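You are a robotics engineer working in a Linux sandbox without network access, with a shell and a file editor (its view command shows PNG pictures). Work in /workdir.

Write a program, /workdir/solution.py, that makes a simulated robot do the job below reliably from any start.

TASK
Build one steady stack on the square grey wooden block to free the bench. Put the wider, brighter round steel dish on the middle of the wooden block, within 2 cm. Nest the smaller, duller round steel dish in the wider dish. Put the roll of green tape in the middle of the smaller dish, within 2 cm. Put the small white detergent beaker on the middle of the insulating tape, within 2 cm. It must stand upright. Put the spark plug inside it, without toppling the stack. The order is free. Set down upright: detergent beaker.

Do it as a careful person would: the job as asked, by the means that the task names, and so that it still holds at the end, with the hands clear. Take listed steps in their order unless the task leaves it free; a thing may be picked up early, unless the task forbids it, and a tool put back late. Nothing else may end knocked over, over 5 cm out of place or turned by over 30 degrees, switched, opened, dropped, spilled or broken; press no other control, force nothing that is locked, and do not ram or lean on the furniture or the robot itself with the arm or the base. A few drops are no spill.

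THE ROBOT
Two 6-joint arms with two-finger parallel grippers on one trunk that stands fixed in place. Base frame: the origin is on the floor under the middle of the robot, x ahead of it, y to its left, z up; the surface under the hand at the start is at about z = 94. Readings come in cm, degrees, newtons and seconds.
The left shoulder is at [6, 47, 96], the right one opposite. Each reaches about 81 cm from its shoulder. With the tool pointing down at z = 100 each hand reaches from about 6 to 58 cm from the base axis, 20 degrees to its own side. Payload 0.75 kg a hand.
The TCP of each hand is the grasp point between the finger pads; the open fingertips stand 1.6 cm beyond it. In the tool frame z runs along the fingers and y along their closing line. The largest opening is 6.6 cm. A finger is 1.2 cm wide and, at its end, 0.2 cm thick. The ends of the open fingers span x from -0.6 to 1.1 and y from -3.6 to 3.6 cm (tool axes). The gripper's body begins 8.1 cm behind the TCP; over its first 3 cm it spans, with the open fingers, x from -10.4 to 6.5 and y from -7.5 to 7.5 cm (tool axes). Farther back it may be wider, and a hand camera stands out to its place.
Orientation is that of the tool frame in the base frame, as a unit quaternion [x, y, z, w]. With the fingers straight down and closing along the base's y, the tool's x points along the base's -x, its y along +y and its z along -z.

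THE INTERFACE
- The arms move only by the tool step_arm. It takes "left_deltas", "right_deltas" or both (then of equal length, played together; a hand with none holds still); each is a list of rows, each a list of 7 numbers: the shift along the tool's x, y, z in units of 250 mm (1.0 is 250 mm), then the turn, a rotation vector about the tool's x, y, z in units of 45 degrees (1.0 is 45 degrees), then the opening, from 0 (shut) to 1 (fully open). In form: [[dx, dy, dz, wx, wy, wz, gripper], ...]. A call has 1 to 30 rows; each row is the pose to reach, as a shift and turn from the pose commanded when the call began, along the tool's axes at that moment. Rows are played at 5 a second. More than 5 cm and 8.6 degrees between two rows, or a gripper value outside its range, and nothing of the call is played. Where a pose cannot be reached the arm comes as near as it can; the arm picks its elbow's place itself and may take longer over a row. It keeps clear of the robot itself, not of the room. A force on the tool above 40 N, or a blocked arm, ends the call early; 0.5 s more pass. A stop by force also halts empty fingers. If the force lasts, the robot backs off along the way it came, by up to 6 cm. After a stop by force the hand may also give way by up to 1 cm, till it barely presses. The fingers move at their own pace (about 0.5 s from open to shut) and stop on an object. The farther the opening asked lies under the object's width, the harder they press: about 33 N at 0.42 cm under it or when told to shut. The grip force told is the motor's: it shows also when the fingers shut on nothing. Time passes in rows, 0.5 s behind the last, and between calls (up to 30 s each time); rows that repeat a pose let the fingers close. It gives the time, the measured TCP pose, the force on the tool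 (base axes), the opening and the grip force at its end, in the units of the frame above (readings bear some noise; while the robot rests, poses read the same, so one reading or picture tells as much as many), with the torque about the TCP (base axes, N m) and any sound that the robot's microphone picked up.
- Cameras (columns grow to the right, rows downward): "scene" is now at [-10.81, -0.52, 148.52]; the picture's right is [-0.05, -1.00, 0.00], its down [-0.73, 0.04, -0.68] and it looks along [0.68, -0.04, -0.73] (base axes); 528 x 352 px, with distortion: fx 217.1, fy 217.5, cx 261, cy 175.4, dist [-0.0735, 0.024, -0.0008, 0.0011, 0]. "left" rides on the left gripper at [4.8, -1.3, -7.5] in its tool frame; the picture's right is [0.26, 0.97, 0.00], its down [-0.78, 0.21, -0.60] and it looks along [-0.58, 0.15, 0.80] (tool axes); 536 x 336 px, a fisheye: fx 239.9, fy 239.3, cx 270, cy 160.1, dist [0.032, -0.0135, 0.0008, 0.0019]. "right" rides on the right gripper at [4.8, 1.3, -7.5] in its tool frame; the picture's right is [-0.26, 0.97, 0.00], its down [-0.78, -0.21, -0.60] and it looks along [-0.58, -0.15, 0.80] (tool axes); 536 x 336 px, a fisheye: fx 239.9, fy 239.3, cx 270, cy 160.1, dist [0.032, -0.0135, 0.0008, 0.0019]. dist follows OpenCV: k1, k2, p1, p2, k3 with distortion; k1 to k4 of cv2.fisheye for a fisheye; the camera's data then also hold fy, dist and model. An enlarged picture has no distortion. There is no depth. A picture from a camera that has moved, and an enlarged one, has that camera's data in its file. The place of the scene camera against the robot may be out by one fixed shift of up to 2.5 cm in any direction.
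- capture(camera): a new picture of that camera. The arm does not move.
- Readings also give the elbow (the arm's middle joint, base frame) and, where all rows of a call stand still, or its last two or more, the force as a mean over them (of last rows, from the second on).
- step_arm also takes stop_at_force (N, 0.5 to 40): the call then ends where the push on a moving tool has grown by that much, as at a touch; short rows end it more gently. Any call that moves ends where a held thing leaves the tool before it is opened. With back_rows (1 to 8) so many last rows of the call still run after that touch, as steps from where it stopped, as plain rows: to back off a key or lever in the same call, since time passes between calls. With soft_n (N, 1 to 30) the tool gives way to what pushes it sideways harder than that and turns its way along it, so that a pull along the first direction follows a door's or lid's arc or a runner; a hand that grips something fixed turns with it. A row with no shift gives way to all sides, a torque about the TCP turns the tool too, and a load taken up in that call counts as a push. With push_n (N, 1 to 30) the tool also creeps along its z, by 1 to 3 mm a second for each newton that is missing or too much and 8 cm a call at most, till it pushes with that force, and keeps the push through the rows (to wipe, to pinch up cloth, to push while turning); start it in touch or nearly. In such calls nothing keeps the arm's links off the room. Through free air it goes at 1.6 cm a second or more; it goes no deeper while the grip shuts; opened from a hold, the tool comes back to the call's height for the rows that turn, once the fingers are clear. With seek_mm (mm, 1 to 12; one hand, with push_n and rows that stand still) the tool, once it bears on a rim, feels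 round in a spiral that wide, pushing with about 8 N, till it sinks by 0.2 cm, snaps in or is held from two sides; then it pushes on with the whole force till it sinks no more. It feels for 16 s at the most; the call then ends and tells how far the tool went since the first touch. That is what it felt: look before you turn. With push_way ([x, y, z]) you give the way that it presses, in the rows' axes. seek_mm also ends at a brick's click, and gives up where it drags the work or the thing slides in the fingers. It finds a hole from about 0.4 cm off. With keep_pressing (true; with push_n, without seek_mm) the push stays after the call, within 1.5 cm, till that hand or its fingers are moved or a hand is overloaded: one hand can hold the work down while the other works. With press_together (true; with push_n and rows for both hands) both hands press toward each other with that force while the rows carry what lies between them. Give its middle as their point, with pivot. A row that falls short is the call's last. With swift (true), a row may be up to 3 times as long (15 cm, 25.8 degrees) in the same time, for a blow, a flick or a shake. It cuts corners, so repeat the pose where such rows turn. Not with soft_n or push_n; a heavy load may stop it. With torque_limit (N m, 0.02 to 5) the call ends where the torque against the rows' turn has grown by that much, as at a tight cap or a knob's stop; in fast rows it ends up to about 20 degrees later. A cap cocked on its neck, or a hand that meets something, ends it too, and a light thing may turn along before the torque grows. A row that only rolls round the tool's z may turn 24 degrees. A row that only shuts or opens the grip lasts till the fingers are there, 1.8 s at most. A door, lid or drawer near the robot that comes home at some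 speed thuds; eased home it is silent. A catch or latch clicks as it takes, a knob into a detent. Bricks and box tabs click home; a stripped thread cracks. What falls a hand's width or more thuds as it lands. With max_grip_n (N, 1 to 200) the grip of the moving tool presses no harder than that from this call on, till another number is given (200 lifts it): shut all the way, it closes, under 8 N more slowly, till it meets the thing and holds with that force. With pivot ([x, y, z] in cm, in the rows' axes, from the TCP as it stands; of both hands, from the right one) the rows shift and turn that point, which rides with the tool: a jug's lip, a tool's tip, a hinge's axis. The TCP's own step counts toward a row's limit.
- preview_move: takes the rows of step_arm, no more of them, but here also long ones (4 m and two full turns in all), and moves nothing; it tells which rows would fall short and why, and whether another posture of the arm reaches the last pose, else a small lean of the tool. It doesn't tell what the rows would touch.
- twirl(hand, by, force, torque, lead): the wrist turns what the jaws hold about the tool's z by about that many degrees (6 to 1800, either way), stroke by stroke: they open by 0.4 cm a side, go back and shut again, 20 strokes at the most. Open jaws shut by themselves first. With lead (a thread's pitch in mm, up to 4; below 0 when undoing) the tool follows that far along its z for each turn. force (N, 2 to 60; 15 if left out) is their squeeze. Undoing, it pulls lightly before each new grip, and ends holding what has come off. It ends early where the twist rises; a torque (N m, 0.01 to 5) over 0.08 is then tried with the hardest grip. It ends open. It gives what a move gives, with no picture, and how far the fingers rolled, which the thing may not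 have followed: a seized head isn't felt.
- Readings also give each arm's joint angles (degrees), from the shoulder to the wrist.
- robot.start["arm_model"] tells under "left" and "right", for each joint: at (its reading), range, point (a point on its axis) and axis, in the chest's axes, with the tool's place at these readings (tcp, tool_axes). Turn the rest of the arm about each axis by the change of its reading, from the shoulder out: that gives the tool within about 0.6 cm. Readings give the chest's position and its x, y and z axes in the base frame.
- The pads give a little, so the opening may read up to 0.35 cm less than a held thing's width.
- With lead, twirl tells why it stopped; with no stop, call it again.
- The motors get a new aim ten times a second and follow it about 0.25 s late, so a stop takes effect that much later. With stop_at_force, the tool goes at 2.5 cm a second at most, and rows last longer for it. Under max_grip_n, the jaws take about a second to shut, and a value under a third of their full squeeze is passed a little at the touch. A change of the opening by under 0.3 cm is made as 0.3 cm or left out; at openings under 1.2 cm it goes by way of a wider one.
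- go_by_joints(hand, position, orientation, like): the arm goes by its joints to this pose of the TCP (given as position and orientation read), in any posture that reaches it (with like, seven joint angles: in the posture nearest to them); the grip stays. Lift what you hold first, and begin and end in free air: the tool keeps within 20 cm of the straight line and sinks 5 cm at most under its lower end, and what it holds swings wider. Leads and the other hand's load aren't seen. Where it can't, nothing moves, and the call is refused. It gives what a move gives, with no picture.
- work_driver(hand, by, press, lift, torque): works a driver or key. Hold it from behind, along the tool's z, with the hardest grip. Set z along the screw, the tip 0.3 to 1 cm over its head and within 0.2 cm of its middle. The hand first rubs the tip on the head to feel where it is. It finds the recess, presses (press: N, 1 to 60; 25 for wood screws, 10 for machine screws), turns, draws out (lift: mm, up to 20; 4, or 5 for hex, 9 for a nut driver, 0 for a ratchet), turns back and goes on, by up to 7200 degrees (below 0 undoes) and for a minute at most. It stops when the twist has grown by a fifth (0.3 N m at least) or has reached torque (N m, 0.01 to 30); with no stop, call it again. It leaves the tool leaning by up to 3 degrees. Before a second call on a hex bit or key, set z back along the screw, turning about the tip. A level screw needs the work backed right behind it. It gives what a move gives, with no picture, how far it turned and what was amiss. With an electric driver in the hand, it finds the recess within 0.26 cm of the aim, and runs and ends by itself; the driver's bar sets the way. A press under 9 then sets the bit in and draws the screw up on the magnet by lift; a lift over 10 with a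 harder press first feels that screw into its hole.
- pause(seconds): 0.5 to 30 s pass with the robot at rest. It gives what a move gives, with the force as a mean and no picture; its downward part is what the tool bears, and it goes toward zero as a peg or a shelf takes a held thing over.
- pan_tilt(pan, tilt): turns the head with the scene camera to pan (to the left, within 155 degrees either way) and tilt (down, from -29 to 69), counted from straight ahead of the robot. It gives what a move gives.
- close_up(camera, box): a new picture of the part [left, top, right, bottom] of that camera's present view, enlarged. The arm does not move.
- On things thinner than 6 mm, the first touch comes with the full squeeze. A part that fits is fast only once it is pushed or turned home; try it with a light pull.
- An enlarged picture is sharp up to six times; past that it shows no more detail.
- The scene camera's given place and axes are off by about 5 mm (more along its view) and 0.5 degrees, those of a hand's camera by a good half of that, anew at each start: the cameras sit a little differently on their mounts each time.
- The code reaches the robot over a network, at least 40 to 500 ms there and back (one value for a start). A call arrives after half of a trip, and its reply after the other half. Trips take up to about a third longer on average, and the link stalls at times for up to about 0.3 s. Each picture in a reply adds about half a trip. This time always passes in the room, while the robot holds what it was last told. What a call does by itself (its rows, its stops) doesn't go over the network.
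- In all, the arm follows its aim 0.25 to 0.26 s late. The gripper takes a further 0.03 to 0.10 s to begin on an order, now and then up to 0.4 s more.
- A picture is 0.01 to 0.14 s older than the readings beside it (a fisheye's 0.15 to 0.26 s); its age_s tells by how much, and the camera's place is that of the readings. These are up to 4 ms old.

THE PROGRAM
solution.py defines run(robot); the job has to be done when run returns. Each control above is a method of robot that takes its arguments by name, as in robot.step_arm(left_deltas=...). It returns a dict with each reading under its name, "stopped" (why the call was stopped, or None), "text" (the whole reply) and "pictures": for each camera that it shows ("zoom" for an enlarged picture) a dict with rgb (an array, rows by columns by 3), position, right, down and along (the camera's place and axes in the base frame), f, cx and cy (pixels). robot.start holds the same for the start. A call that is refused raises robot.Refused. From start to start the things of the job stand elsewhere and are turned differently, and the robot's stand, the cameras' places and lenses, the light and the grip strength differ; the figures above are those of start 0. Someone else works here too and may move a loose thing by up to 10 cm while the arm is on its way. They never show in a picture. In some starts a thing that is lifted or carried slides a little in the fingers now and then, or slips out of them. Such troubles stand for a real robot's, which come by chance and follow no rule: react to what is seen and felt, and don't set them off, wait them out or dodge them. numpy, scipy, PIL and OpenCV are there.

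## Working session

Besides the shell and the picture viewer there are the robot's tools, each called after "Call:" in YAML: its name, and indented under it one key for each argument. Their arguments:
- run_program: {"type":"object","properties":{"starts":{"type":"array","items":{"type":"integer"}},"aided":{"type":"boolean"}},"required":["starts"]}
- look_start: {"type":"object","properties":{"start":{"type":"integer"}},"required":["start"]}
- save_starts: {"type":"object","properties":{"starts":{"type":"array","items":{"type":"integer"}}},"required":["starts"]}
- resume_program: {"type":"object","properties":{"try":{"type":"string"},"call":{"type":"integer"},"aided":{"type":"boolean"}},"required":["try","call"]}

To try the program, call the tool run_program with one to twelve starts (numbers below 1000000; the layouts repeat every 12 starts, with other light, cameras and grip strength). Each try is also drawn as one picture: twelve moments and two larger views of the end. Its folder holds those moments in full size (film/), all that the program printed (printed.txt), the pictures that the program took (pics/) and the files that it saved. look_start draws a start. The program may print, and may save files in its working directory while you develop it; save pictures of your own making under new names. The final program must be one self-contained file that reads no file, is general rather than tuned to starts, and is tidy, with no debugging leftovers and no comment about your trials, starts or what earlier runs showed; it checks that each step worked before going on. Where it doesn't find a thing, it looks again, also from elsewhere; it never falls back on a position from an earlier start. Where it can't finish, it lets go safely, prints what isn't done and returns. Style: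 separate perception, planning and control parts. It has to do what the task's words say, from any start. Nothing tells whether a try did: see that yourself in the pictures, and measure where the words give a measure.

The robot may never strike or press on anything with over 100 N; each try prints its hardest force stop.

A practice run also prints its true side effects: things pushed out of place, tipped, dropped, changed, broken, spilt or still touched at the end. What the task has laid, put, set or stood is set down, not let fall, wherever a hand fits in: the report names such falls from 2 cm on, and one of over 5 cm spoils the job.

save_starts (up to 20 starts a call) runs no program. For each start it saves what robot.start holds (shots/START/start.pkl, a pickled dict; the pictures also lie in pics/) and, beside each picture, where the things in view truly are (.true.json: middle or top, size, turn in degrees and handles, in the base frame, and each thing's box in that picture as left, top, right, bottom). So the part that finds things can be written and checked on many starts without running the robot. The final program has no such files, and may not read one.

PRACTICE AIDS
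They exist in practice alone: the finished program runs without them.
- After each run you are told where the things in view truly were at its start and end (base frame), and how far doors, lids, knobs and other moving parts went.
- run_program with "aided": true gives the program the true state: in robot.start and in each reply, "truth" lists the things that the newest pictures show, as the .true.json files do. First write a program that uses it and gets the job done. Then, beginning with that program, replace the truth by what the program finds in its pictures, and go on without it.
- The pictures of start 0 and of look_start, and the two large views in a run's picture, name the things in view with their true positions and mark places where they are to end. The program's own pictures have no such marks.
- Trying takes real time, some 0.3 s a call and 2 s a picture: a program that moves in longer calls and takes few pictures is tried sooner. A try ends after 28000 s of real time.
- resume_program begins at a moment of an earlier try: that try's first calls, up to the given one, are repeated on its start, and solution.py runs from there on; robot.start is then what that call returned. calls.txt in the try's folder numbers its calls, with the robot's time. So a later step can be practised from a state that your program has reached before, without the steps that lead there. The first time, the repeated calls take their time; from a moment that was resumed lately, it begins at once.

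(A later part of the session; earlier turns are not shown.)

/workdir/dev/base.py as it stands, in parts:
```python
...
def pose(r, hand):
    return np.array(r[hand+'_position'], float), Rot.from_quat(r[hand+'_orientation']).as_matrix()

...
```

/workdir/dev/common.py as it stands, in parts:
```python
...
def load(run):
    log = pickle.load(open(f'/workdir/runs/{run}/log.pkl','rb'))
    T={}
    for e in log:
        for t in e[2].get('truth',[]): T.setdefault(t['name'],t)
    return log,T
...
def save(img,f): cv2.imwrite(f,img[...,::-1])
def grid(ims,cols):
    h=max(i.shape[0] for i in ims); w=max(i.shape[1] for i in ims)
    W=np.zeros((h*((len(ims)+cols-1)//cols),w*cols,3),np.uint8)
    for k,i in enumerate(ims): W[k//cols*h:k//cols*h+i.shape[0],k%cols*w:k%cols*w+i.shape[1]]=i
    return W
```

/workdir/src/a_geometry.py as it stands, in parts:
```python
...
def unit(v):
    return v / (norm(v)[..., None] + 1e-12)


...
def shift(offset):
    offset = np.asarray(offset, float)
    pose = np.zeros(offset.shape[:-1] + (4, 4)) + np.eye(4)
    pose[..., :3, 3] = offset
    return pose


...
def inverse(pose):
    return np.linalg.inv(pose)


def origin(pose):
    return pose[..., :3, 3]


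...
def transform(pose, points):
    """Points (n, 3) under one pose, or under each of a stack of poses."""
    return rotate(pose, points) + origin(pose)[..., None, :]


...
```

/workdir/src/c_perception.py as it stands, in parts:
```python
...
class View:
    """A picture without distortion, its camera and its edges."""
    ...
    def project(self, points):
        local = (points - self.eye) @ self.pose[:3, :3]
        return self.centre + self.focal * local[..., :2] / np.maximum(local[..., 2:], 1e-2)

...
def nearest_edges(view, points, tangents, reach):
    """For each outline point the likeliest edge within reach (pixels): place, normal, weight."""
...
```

View /tmp/a.png

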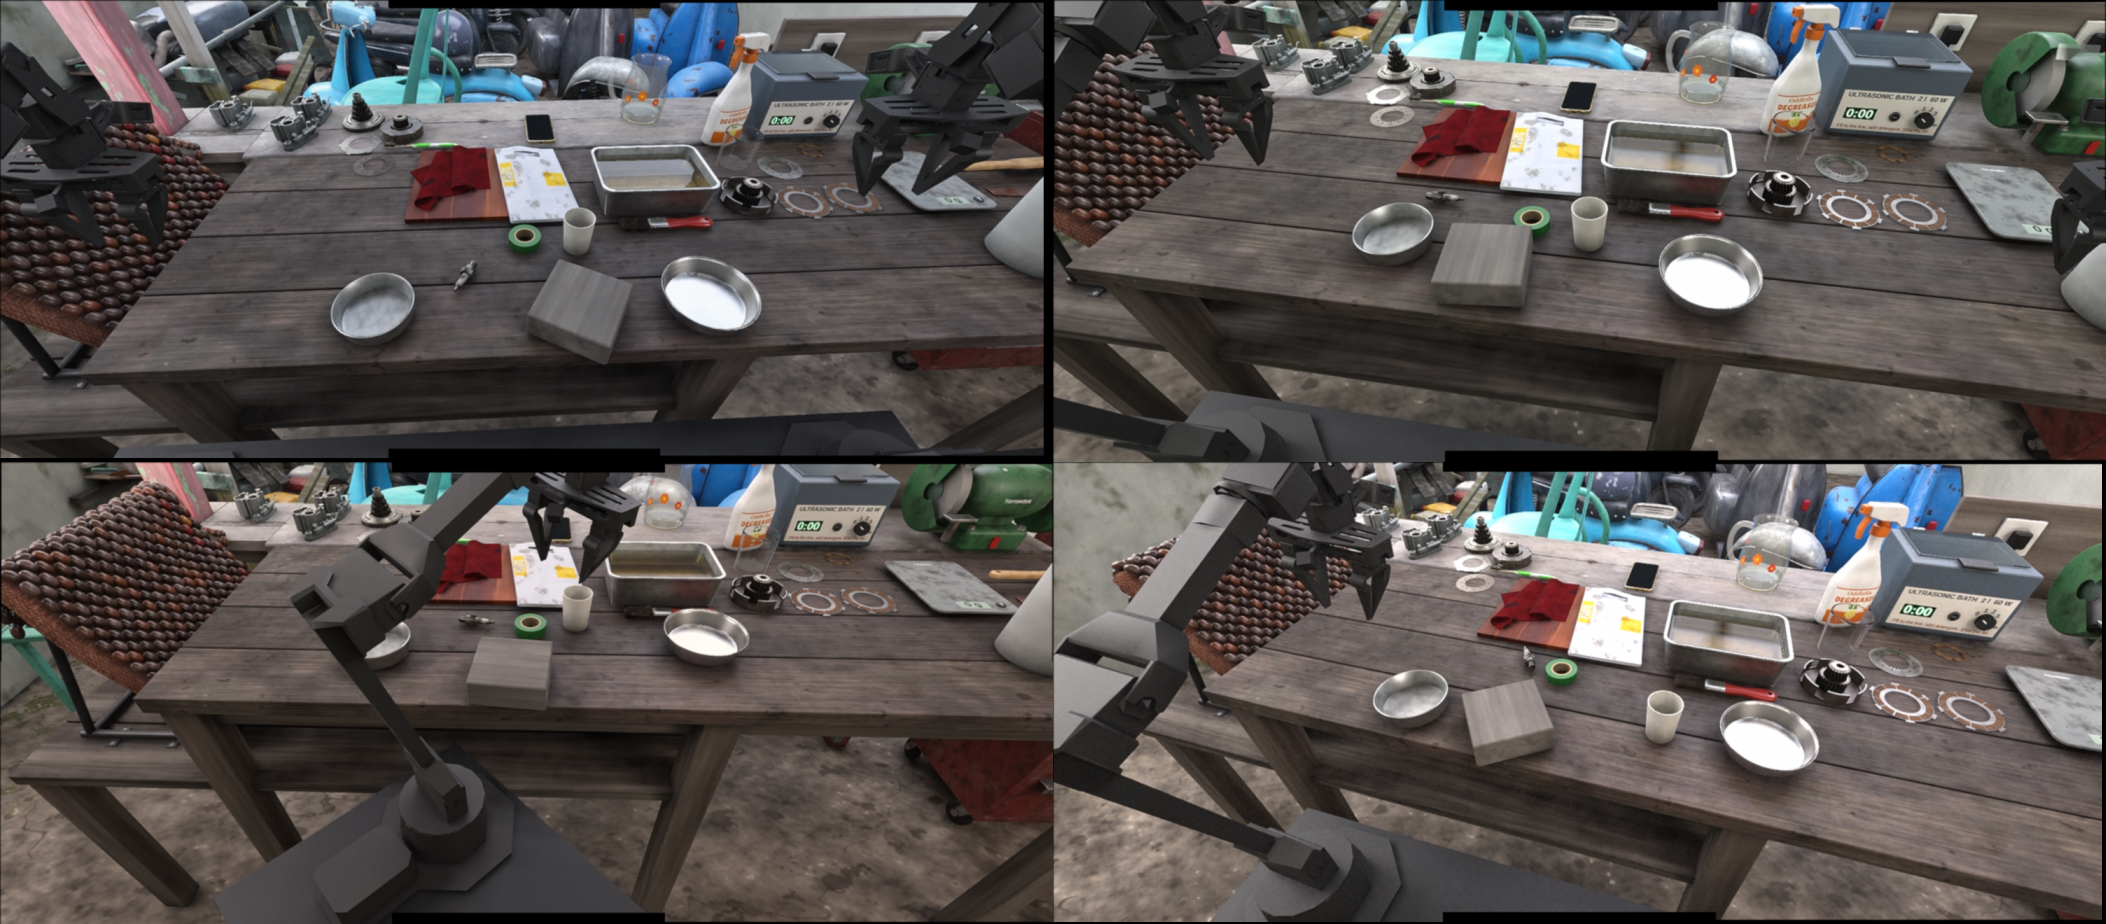

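View /tmp/b.png

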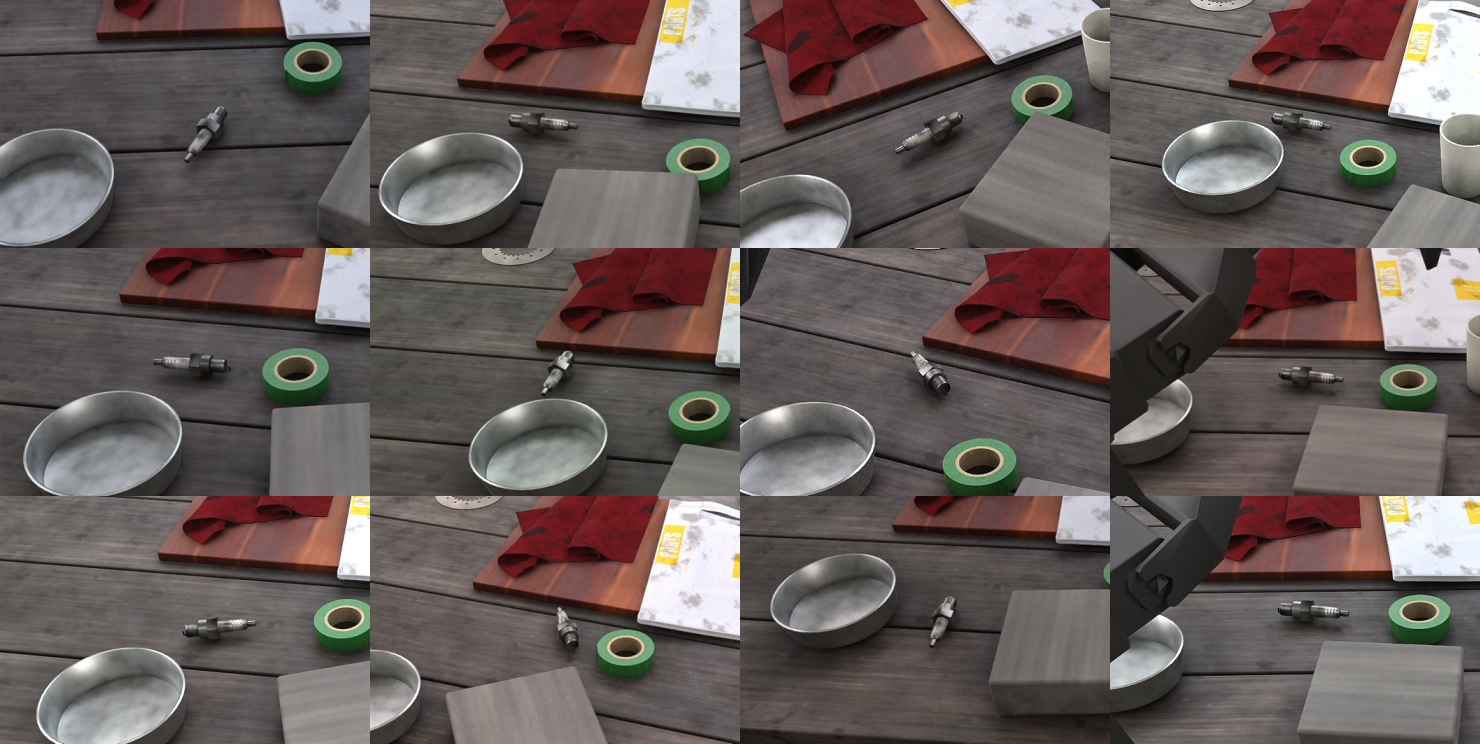

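```bash
cd /workdir/dev; cat > m2.py <<'E'
from common import *
log=pickle.load(open('/workdir/runs/004_start9/log.pkl','rb'))
ims=[]
for e in log:
    if e[0] in('close_up','capture'):
        for k,p in e[2]['pictures'].items():
            print(e[0],e[1],p['rgb'].shape,p['f'],p['cx'],p['cy'])
            ims.append(cv2.resize(p['rgb'],None,fx=.7,fy=.7,interpolation=cv2.INTER_AREA))
save(grid(ims[:20],5),'/tmp/a.png')
log=pickle.load(open('/workdir/runs/005_start9/log.pkl','rb'))
ims=[]
for e in log:
    if e[0] in('close_up','capture'):
        for k,p in e[2]['pictures'].items():
            print(e[0],e[1],p['rgb'].shape,p['f'],p['cx'],p['cy'])
            ims.append(cv2.resize(p['rgb'],None,fx=.6,fy=.6,interpolation=cv2.INTER_AREA))
save(grid(ims[:24],6),'/tmp/b.png')
E
python3 m2.py | sort | uniq -c
```

```text
     20 capture {'camera': 'left'} (336, 536, 3) 239.9 270.0 160.1
      2 capture {'camera': 'scene'} (352, 528, 3) 256.7 261.0 175.4
      1 close_up {'camera': 'left', 'box': [120, 0, 420, 100]} (536, 536, 3) 311.8 267.8 451.1
     13 close_up {'camera': 'left', 'box': [120, 0, 420, 220]} (536, 536, 3) 311.8 267.8 365.7
      8 close_up {'camera': 'left', 'box': [60, 0, 480, 300]} (536, 536, 3) 181.9 267.8 286.2
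      1 close_up {'camera': 'left', 'box': [90, 0, 450, 60]} (536, 536, 3) 238.3 267.8 440.0
      1 close_up {'camera': 'right', 'box': [120, 0, 420, 100]} (536, 536, 3) 311.8 267.8 451.1
      5 close_up {'camera': 'right', 'box': [120, 0, 420, 220]} (536, 536, 3) 311.8 267.8 365.7
      1 close_up {'camera': 'right', 'box': [90, 0, 450, 60]} (536, 536, 3) 238.3 267.8 440.0
      1 close_up {'camera': 'scene', 'box': [150, 134, 250, 201]} (354, 528, 3) 1331.1 584.8 218.2
      4 close_up {'camera': 'scene', 'box': [165, 102, 305, 195]} (354, 528, 3) 955.6 363.1 278.6
      1 close_up {'camera': 'scene', 'box': [196, 125, 296, 192]} (354, 528, 3) 1347.1 343.7 266.1
      7 close_up {'camera': 'scene', 'box': [208, 139, 328, 219]} (354, 528, 3) 1122.4 233.1 161.1
      1 close_up {'camera': 'scene', 'box': [227, 128, 327, 195]} (354, 528, 3) 1348.3 179.2 250.3
      1 close_up {'camera': 'scene', 'box': [227, 165, 327, 232]} (354, 528, 3) 1346.0 179.4 54.8
      1 close_up {'camera': 'scene', 'box': [252, 131, 352, 198]} (354, 528, 3) 1343.7 47.0 234.4
      1 close_up {'camera': 'scene', 'box': [322, 191, 422, 258]} (354, 528, 3) 1292.7 -308.3 -77.0
```

View /tmp/a.png

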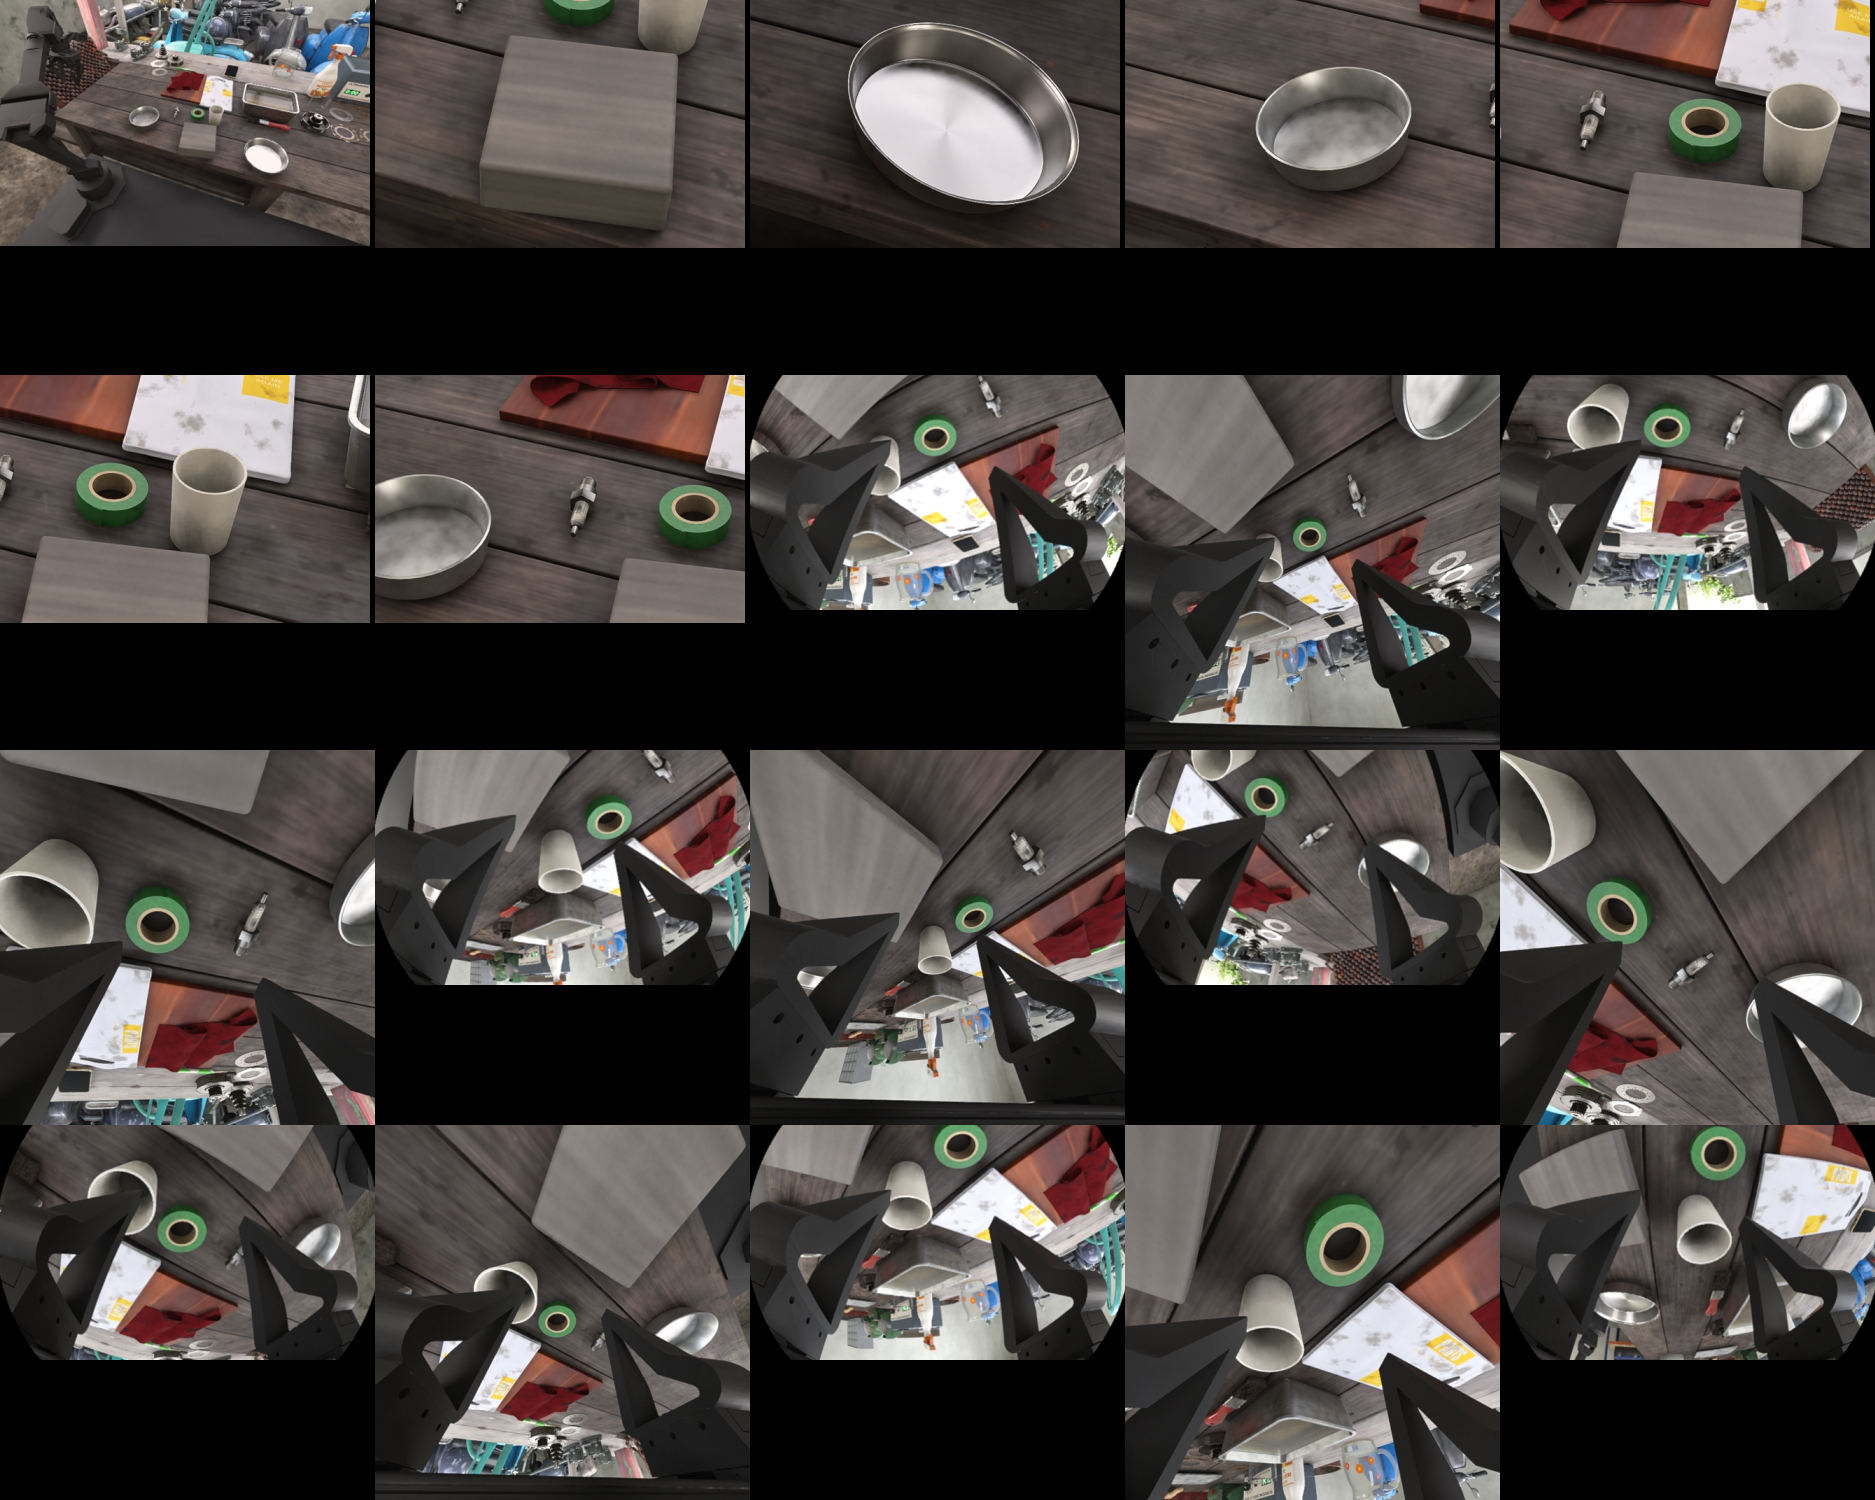

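View /tmp/b.png

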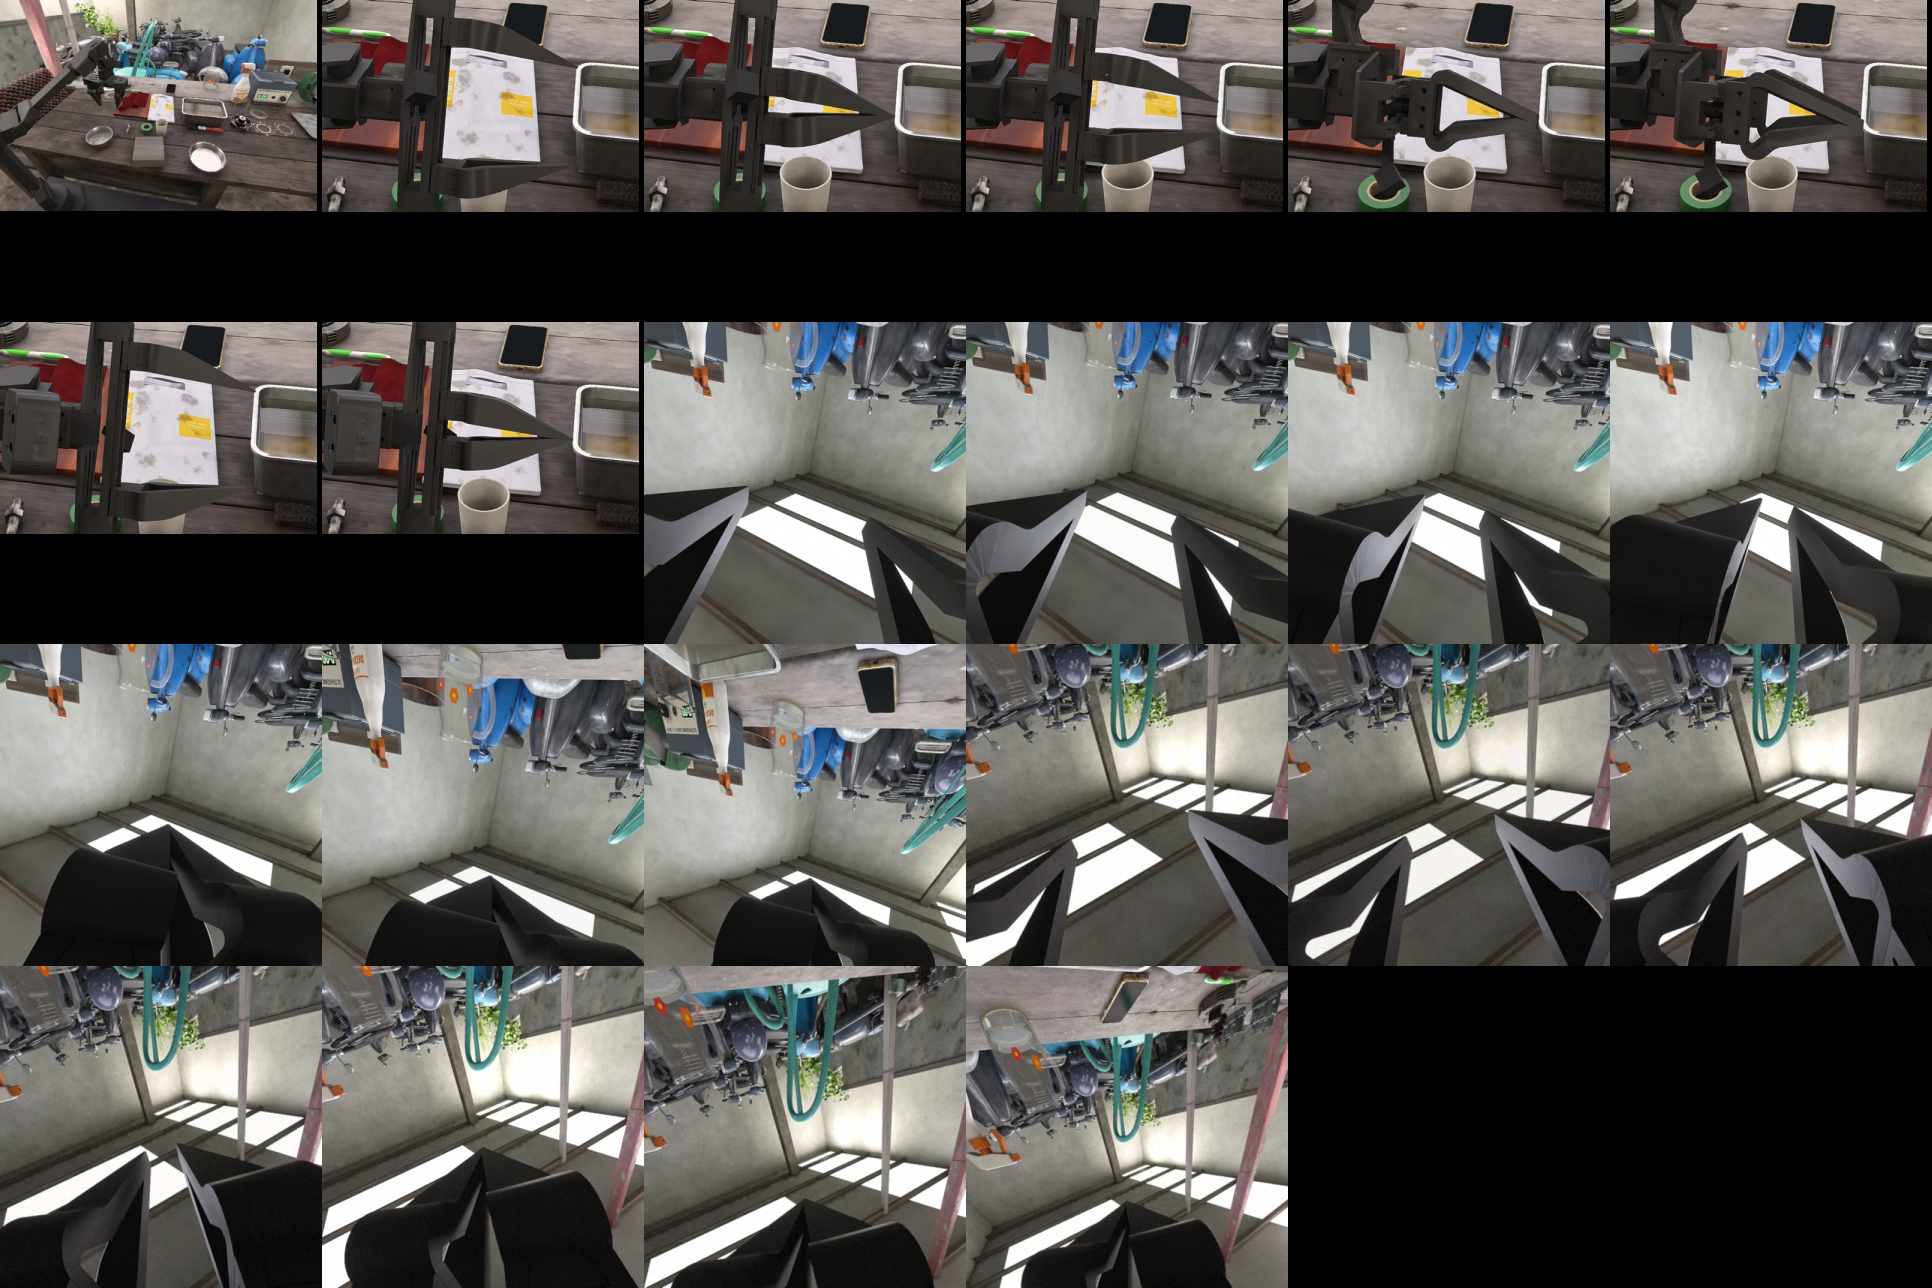

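```bash
cd /workdir/dev; cat > m3.py <<'E'
from common import *
ims=[]
for hand in('left','right'):
  for s in range(12):
    st=pickle.load(open(f'/workdir/shots/{s}/start.pkl','rb'))
    p=st['pictures'][hand]
    T=shift(st[hand+'_position']); T[:3,:3]=Rotation.from_quat(st[hand+'_orientation']).as_matrix()
    if s<3: print(hand,s,transform(inverse(T),np.array(p['position'])[None]),p['f'],p['cx'],p['cy'],p['rgb'].shape)
    im=(255*(p['rgb']/255.)**.6).astype(np.uint8)
    k=p['f']/240
    M=np.array([[1.3/k,0,200-1.3/k*p['cx']],[0,1.3/k,90-1.3/k*p['cy']]])
    im=cv2.warpAffine(im,M,(400,200),flags=cv2.INTER_CUBIC)
    for x in range(0,400,50):
        for y in range(0,200,50): cv2.circle(im,(x,y),1,(255,0,0),-1)
    ims.append(im)
save(grid(ims,4),'/tmp/a.png')
E
python3 m3.py
```

```text
left 0 [[ 4.95 -1.33 -7.62]] 239.9 270.0 160.1 (336, 536, 3)
left 1 [[ 4.95 -1.32 -7.59]] 239.9 270.0 160.1 (336, 536, 3)
left 2 [[ 4.95 -1.36 -7.59]] 239.9 270.0 160.1 (336, 536, 3)
right 0 [[ 4.92  1.27 -7.41]] 239.9 270.0 160.1 (336, 536, 3)
right 1 [[ 4.93  1.28 -7.39]] 239.9 270.0 160.1 (336, 536, 3)
right 2 [[ 4.91  1.26 -7.39]] 239.9 270.0 160.1 (336, 536, 3)
```

View /tmp/a.png

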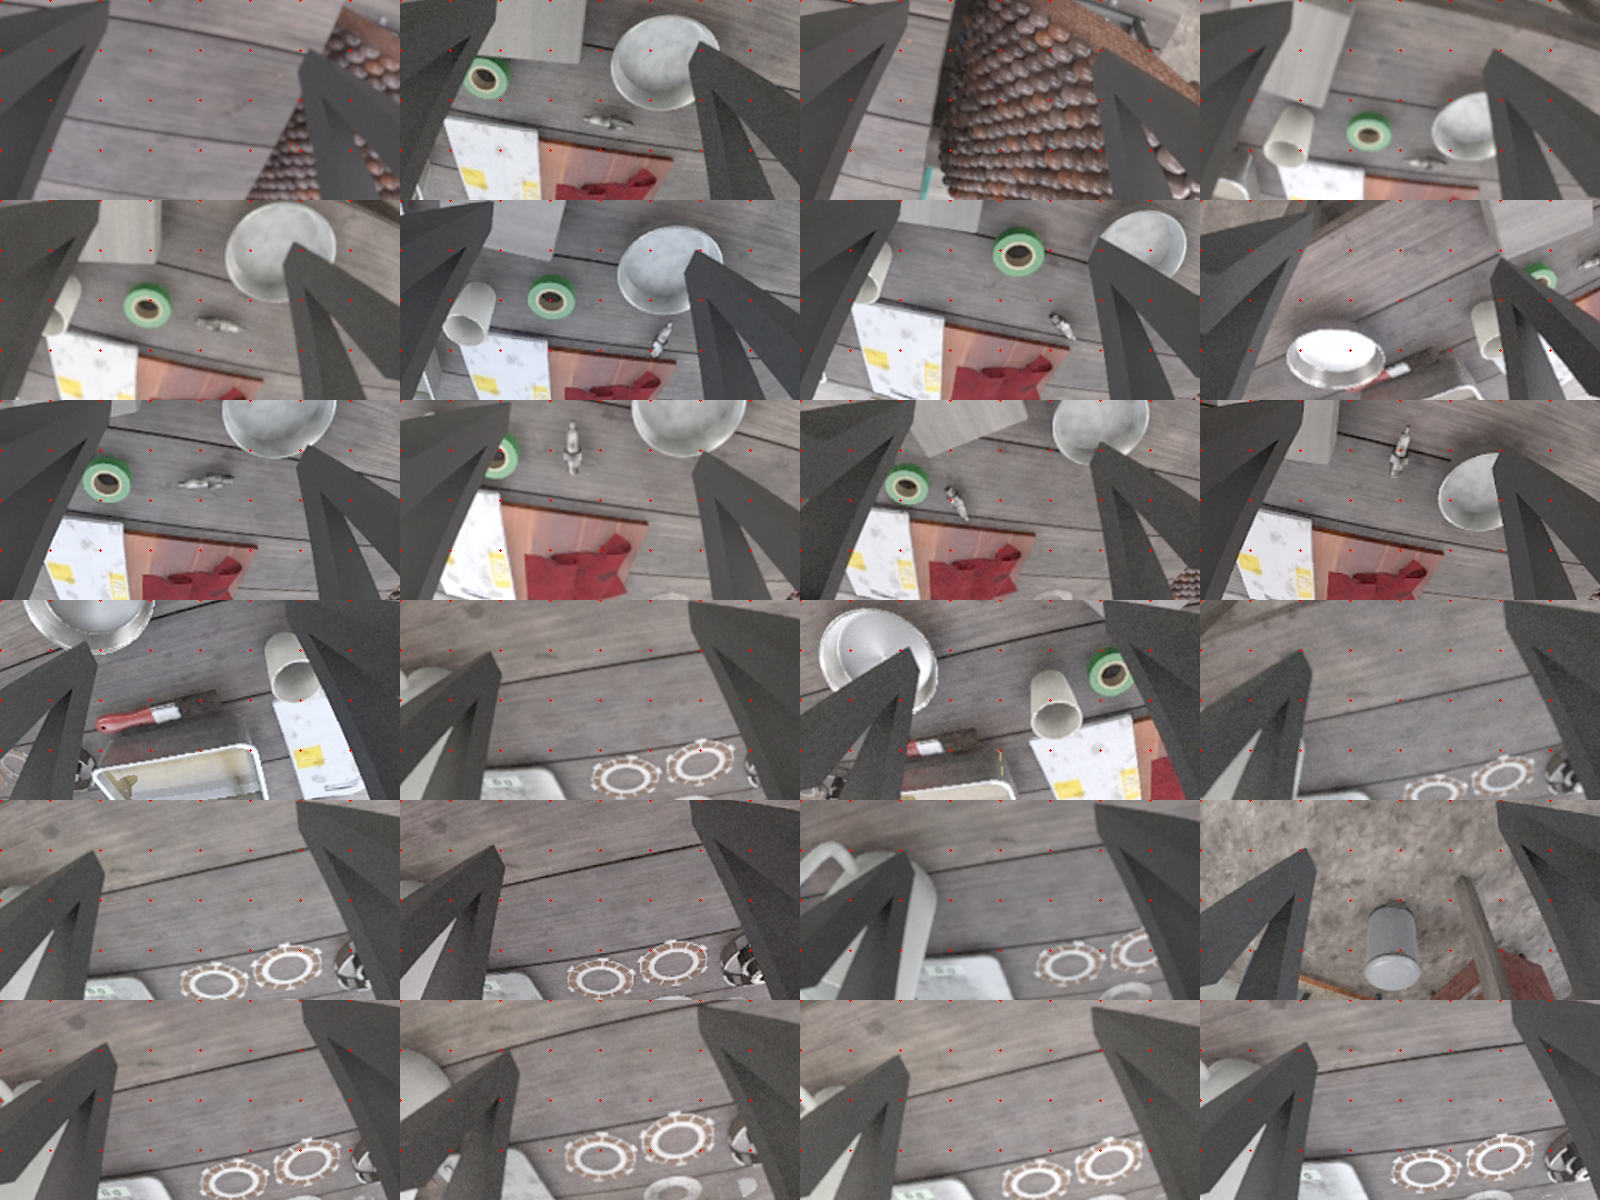

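```bash
cd /workdir/dev; cat > f1.py <<'E'
from common import *
from scipy.optimize import least_squares
from scipy.sparse import lil_matrix
def tool(r,hand):
    T=shift(r[hand+'_position']); T[:3,:3]=Rotation.from_quat(r[hand+'_orientation']).as_matrix(); return T
def undist(p):
    K=np.array([[p['f'],0,p['cx']],[0,p['fy'],p['cy']],[0,0,1]]); f=300;P=np.array([[f,0,268],[0,f,200],[0,0,1.]])
    m=cv2.fisheye.initUndistortRectifyMap(K,np.array(p['dist'],float),np.eye(3),P,(536,400),cv2.CV_32FC1)
    return dict(p,rgb=cv2.remap(p['rgb'],m[0],m[1],cv2.INTER_CUBIC),f=f,cx=268,cy=200)
obs=[]
log=pickle.load(open('/workdir/runs/005_start9/log.pkl','rb')); r=None
for e in log:
    if 'left_position' in e[2]: r=e[2]
    if e[0]=='close_up' and e[1]['camera']!='scene':
        h=e[1]['camera']; v=View(e[2]['pictures']['zoom']); v.pose=inverse(tool(r,h))@v.pose
        obs.append((v,r[h+'_width'],0 if h=='left' else 1)); print(h,r[h+'_width'],origin(v.pose))
n=2
for s in range(20):
    st=pickle.load(open(f'/workdir/shots/{s}/start.pkl','rb'))
    for h in('left','right'):
        v=View(undist(st['pictures'][h])); v.pose=inverse(tool(st,h))@v.pose; obs.append((v,st[h+'_width'],n)); n+=1
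base=[v.pose.copy() for v,_,_ in obs]
def corners(m,w,side):
    a=np.array([[m[0],m[2],1.6],[m[1],m[2],1.6],[m[1],m[3],1.6],[m[0],m[3],1.6]])
    b=np.array([[m[4],m[6],-1.4],[m[5],m[6],-1.4],[m[5],m[7],-1.4],[m[4],m[7],-1.4]])
    return (a+Y*w/2)*(1,side,1),(b+Y*w/2)*(1,side,1)
sh=np.linspace(0.06,1,16)[:,None]
def pts(m,w,sel):
    P=[];T=[]
    for side,k in sel:
        a,b=corners(m,w,side)
        if k<4: P.append(a[k]+sh*(b[k]-a[k])); T.append(np.tile(unit(b[k]-a[k]),(len(sh),1)))
        else:
            s=np.linspace(.2,.8,4)[:,None]; P.append(a[0]+s*(a[1]-a[0])); T.append(np.tile(X,(4,1)))
    return np.vstack(P),np.vstack(T)
def select(v,m,w):
    sel=[]
    for side in(-1,1):
        a,b=corners(m,w,side); c=(a.mean(0)+b.mean(0))/2
        face=[]
        for k in range(4):
            nrm=np.cross(a[(k+1)%4]-a[k],b[k]-a[k]); nrm*=np.sign(nrm@(a[k]-c)); face.append(nrm@(v.eye-a[k])>0)
        sel+=[(side,k) for k in range(4) if face[k]!=face[k-1]]
        if not face[0]: pass
        else: sel.append((side,4))
    return sel
m=np.array([-.2,.6,0,.15,-1.2,1.6,.24,1.4]); m0=m.copy(); D=np.zeros((n,3))
for reach in (14,10,7,4,3,2):
    M=[]
    for (v,w,k),B in zip(obs,base):
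        v.pose=shift(D[k])@B; sel=select(v,m,w)
        if w<1: sel=[s for s in sel if s[1] in(2,3)]
        P,T=pts(m,w,sel); M.append((sel,)+nearest_edges(v,P,T,reach))
    def res(x):
        out=[]
        for (v,w,k),B,(sel,f,nr,q) in zip(obs,base,M):
            v.pose=shift(x[8+3*k:11+3*k])@B
            out.append(((v.project(pts(x[:8],w,sel)[0])-f)*nr).sum(1)*q/(.3*reach))
        return np.r_[np.concatenate(out),(x[:8]-m0)/.6,x[8:]/.25]
    so=least_squares(res,np.r_[m,D.ravel()],loss='soft_l1',max_nfev=8); m=so.x[:8]; D=so.x[8:].reshape(-1,3)
    print(reach,m,D[:2].ravel(),'mean',D[2::2].mean(0),D[3::2].mean(0),'sd',D[2:].std(0),so.cost)
print(D[2+18],D[2+19])
ims=[]
for (v,w,k),B in list(zip(obs,base))[:20]:
    v.pose=shift(D[k])@B; im=(255*(v.colour/255)**.6).astype(np.uint8)
    for u,vv in v.project(pts(m,w,select(v,m,w))[0]): cv2.circle(im,(int(u*16),int(vv*16)),14,(255,0,0),-1,cv2.LINE_AA,4)
    y0=int(max(0,v.centre[1]-130)); ims.append(np.ascontiguousarray(im[y0:y0+230,30:506]))
save(grid(ims,4),'/tmp/a.png')
E
time python3 f1.py
```

```text
left 6.6 [ 4.92 -1.37 -7.63]
left 5.01 [ 4.93 -1.32 -7.63]
left 3.3 [ 4.89 -1.34 -7.63]
left 1.71 [ 4.89 -1.34 -7.64]
left 0.0 [ 4.91 -1.33 -7.63]
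left 0.0 [ 4.91 -1.33 -7.63]
left 0.0 [ 4.91 -1.33 -7.63]
right 6.6 [ 4.93  1.25 -7.42]
right 5.01 [ 4.97  1.28 -7.41]
right 3.3 [ 4.94  1.26 -7.41]
right 1.71 [ 4.93  1.25 -7.4 ]
right 0.0 [ 4.92  1.27 -7.4 ]
right 0.0 [ 4.92  1.27 -7.4 ]
right 0.0 [ 4.92  1.27 -7.4 ]
14 [-0.03  0.95  0.    0.04 -1.14  1.58  0.31  1.41] [ 0.03 -0.09  0.16  0.31 -0.11 -0.39] mean [-0.05  0.05  0.07] [ 0.04  0.04 -0.09] sd [0.18 0.15 0.25] 410.11320041179476
10 [ 0.02  1.   -0.02  0.09 -1.1   1.61  0.29  1.4 ] [ 0.05 -0.08  0.22  0.32 -0.12 -0.35] mean [-0.05  0.08  0.15] [ 0.05  0.03 -0.05] sd [0.21 0.18 0.32] 231.47908234190757
7 [ 0.04  1.02 -0.03  0.08 -1.03  1.62  0.26  1.41] [ 0.05 -0.08  0.24  0.31 -0.13 -0.3 ] mean [-0.05  0.09  0.19] [ 0.05  0.02 -0.02] sd [0.21 0.19 0.33] 235.70825237551713
4 [ 0.05  1.02 -0.04  0.09 -1.02  1.62  0.25  1.42] [ 0.05 -0.08  0.28  0.31 -0.13 -0.27] mean [-0.05  0.09  0.23] [0.05 0.02 0.  ] sd [0.21 0.19 0.34] 427.62951159810916
3 [ 0.05  1.02 -0.04  0.09 -1.02  1.62  0.25  1.42] [ 0.05 -0.09  0.3   0.31 -0.13 -0.26] mean [-0.05  0.09  0.25] [0.05 0.02 0.01] sd [0.21 0.19 0.34] 526.2056148689203
2 [ 0.05  1.02 -0.04  0.1  -1.02  1.62  0.25  1.43] [ 0.05 -0.09  0.31  0.31 -0.13 -0.26] mean [-0.05  0.09  0.26] [0.05 0.02 0.01] sd [0.21 0.19 0.34] 832.8895233989525
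[ 0.03 -0.06  0.19] [ 0.3  -0.1  -0.28]
real	0m44.399s
user	0m51.385s
sys	0m0.511s
```

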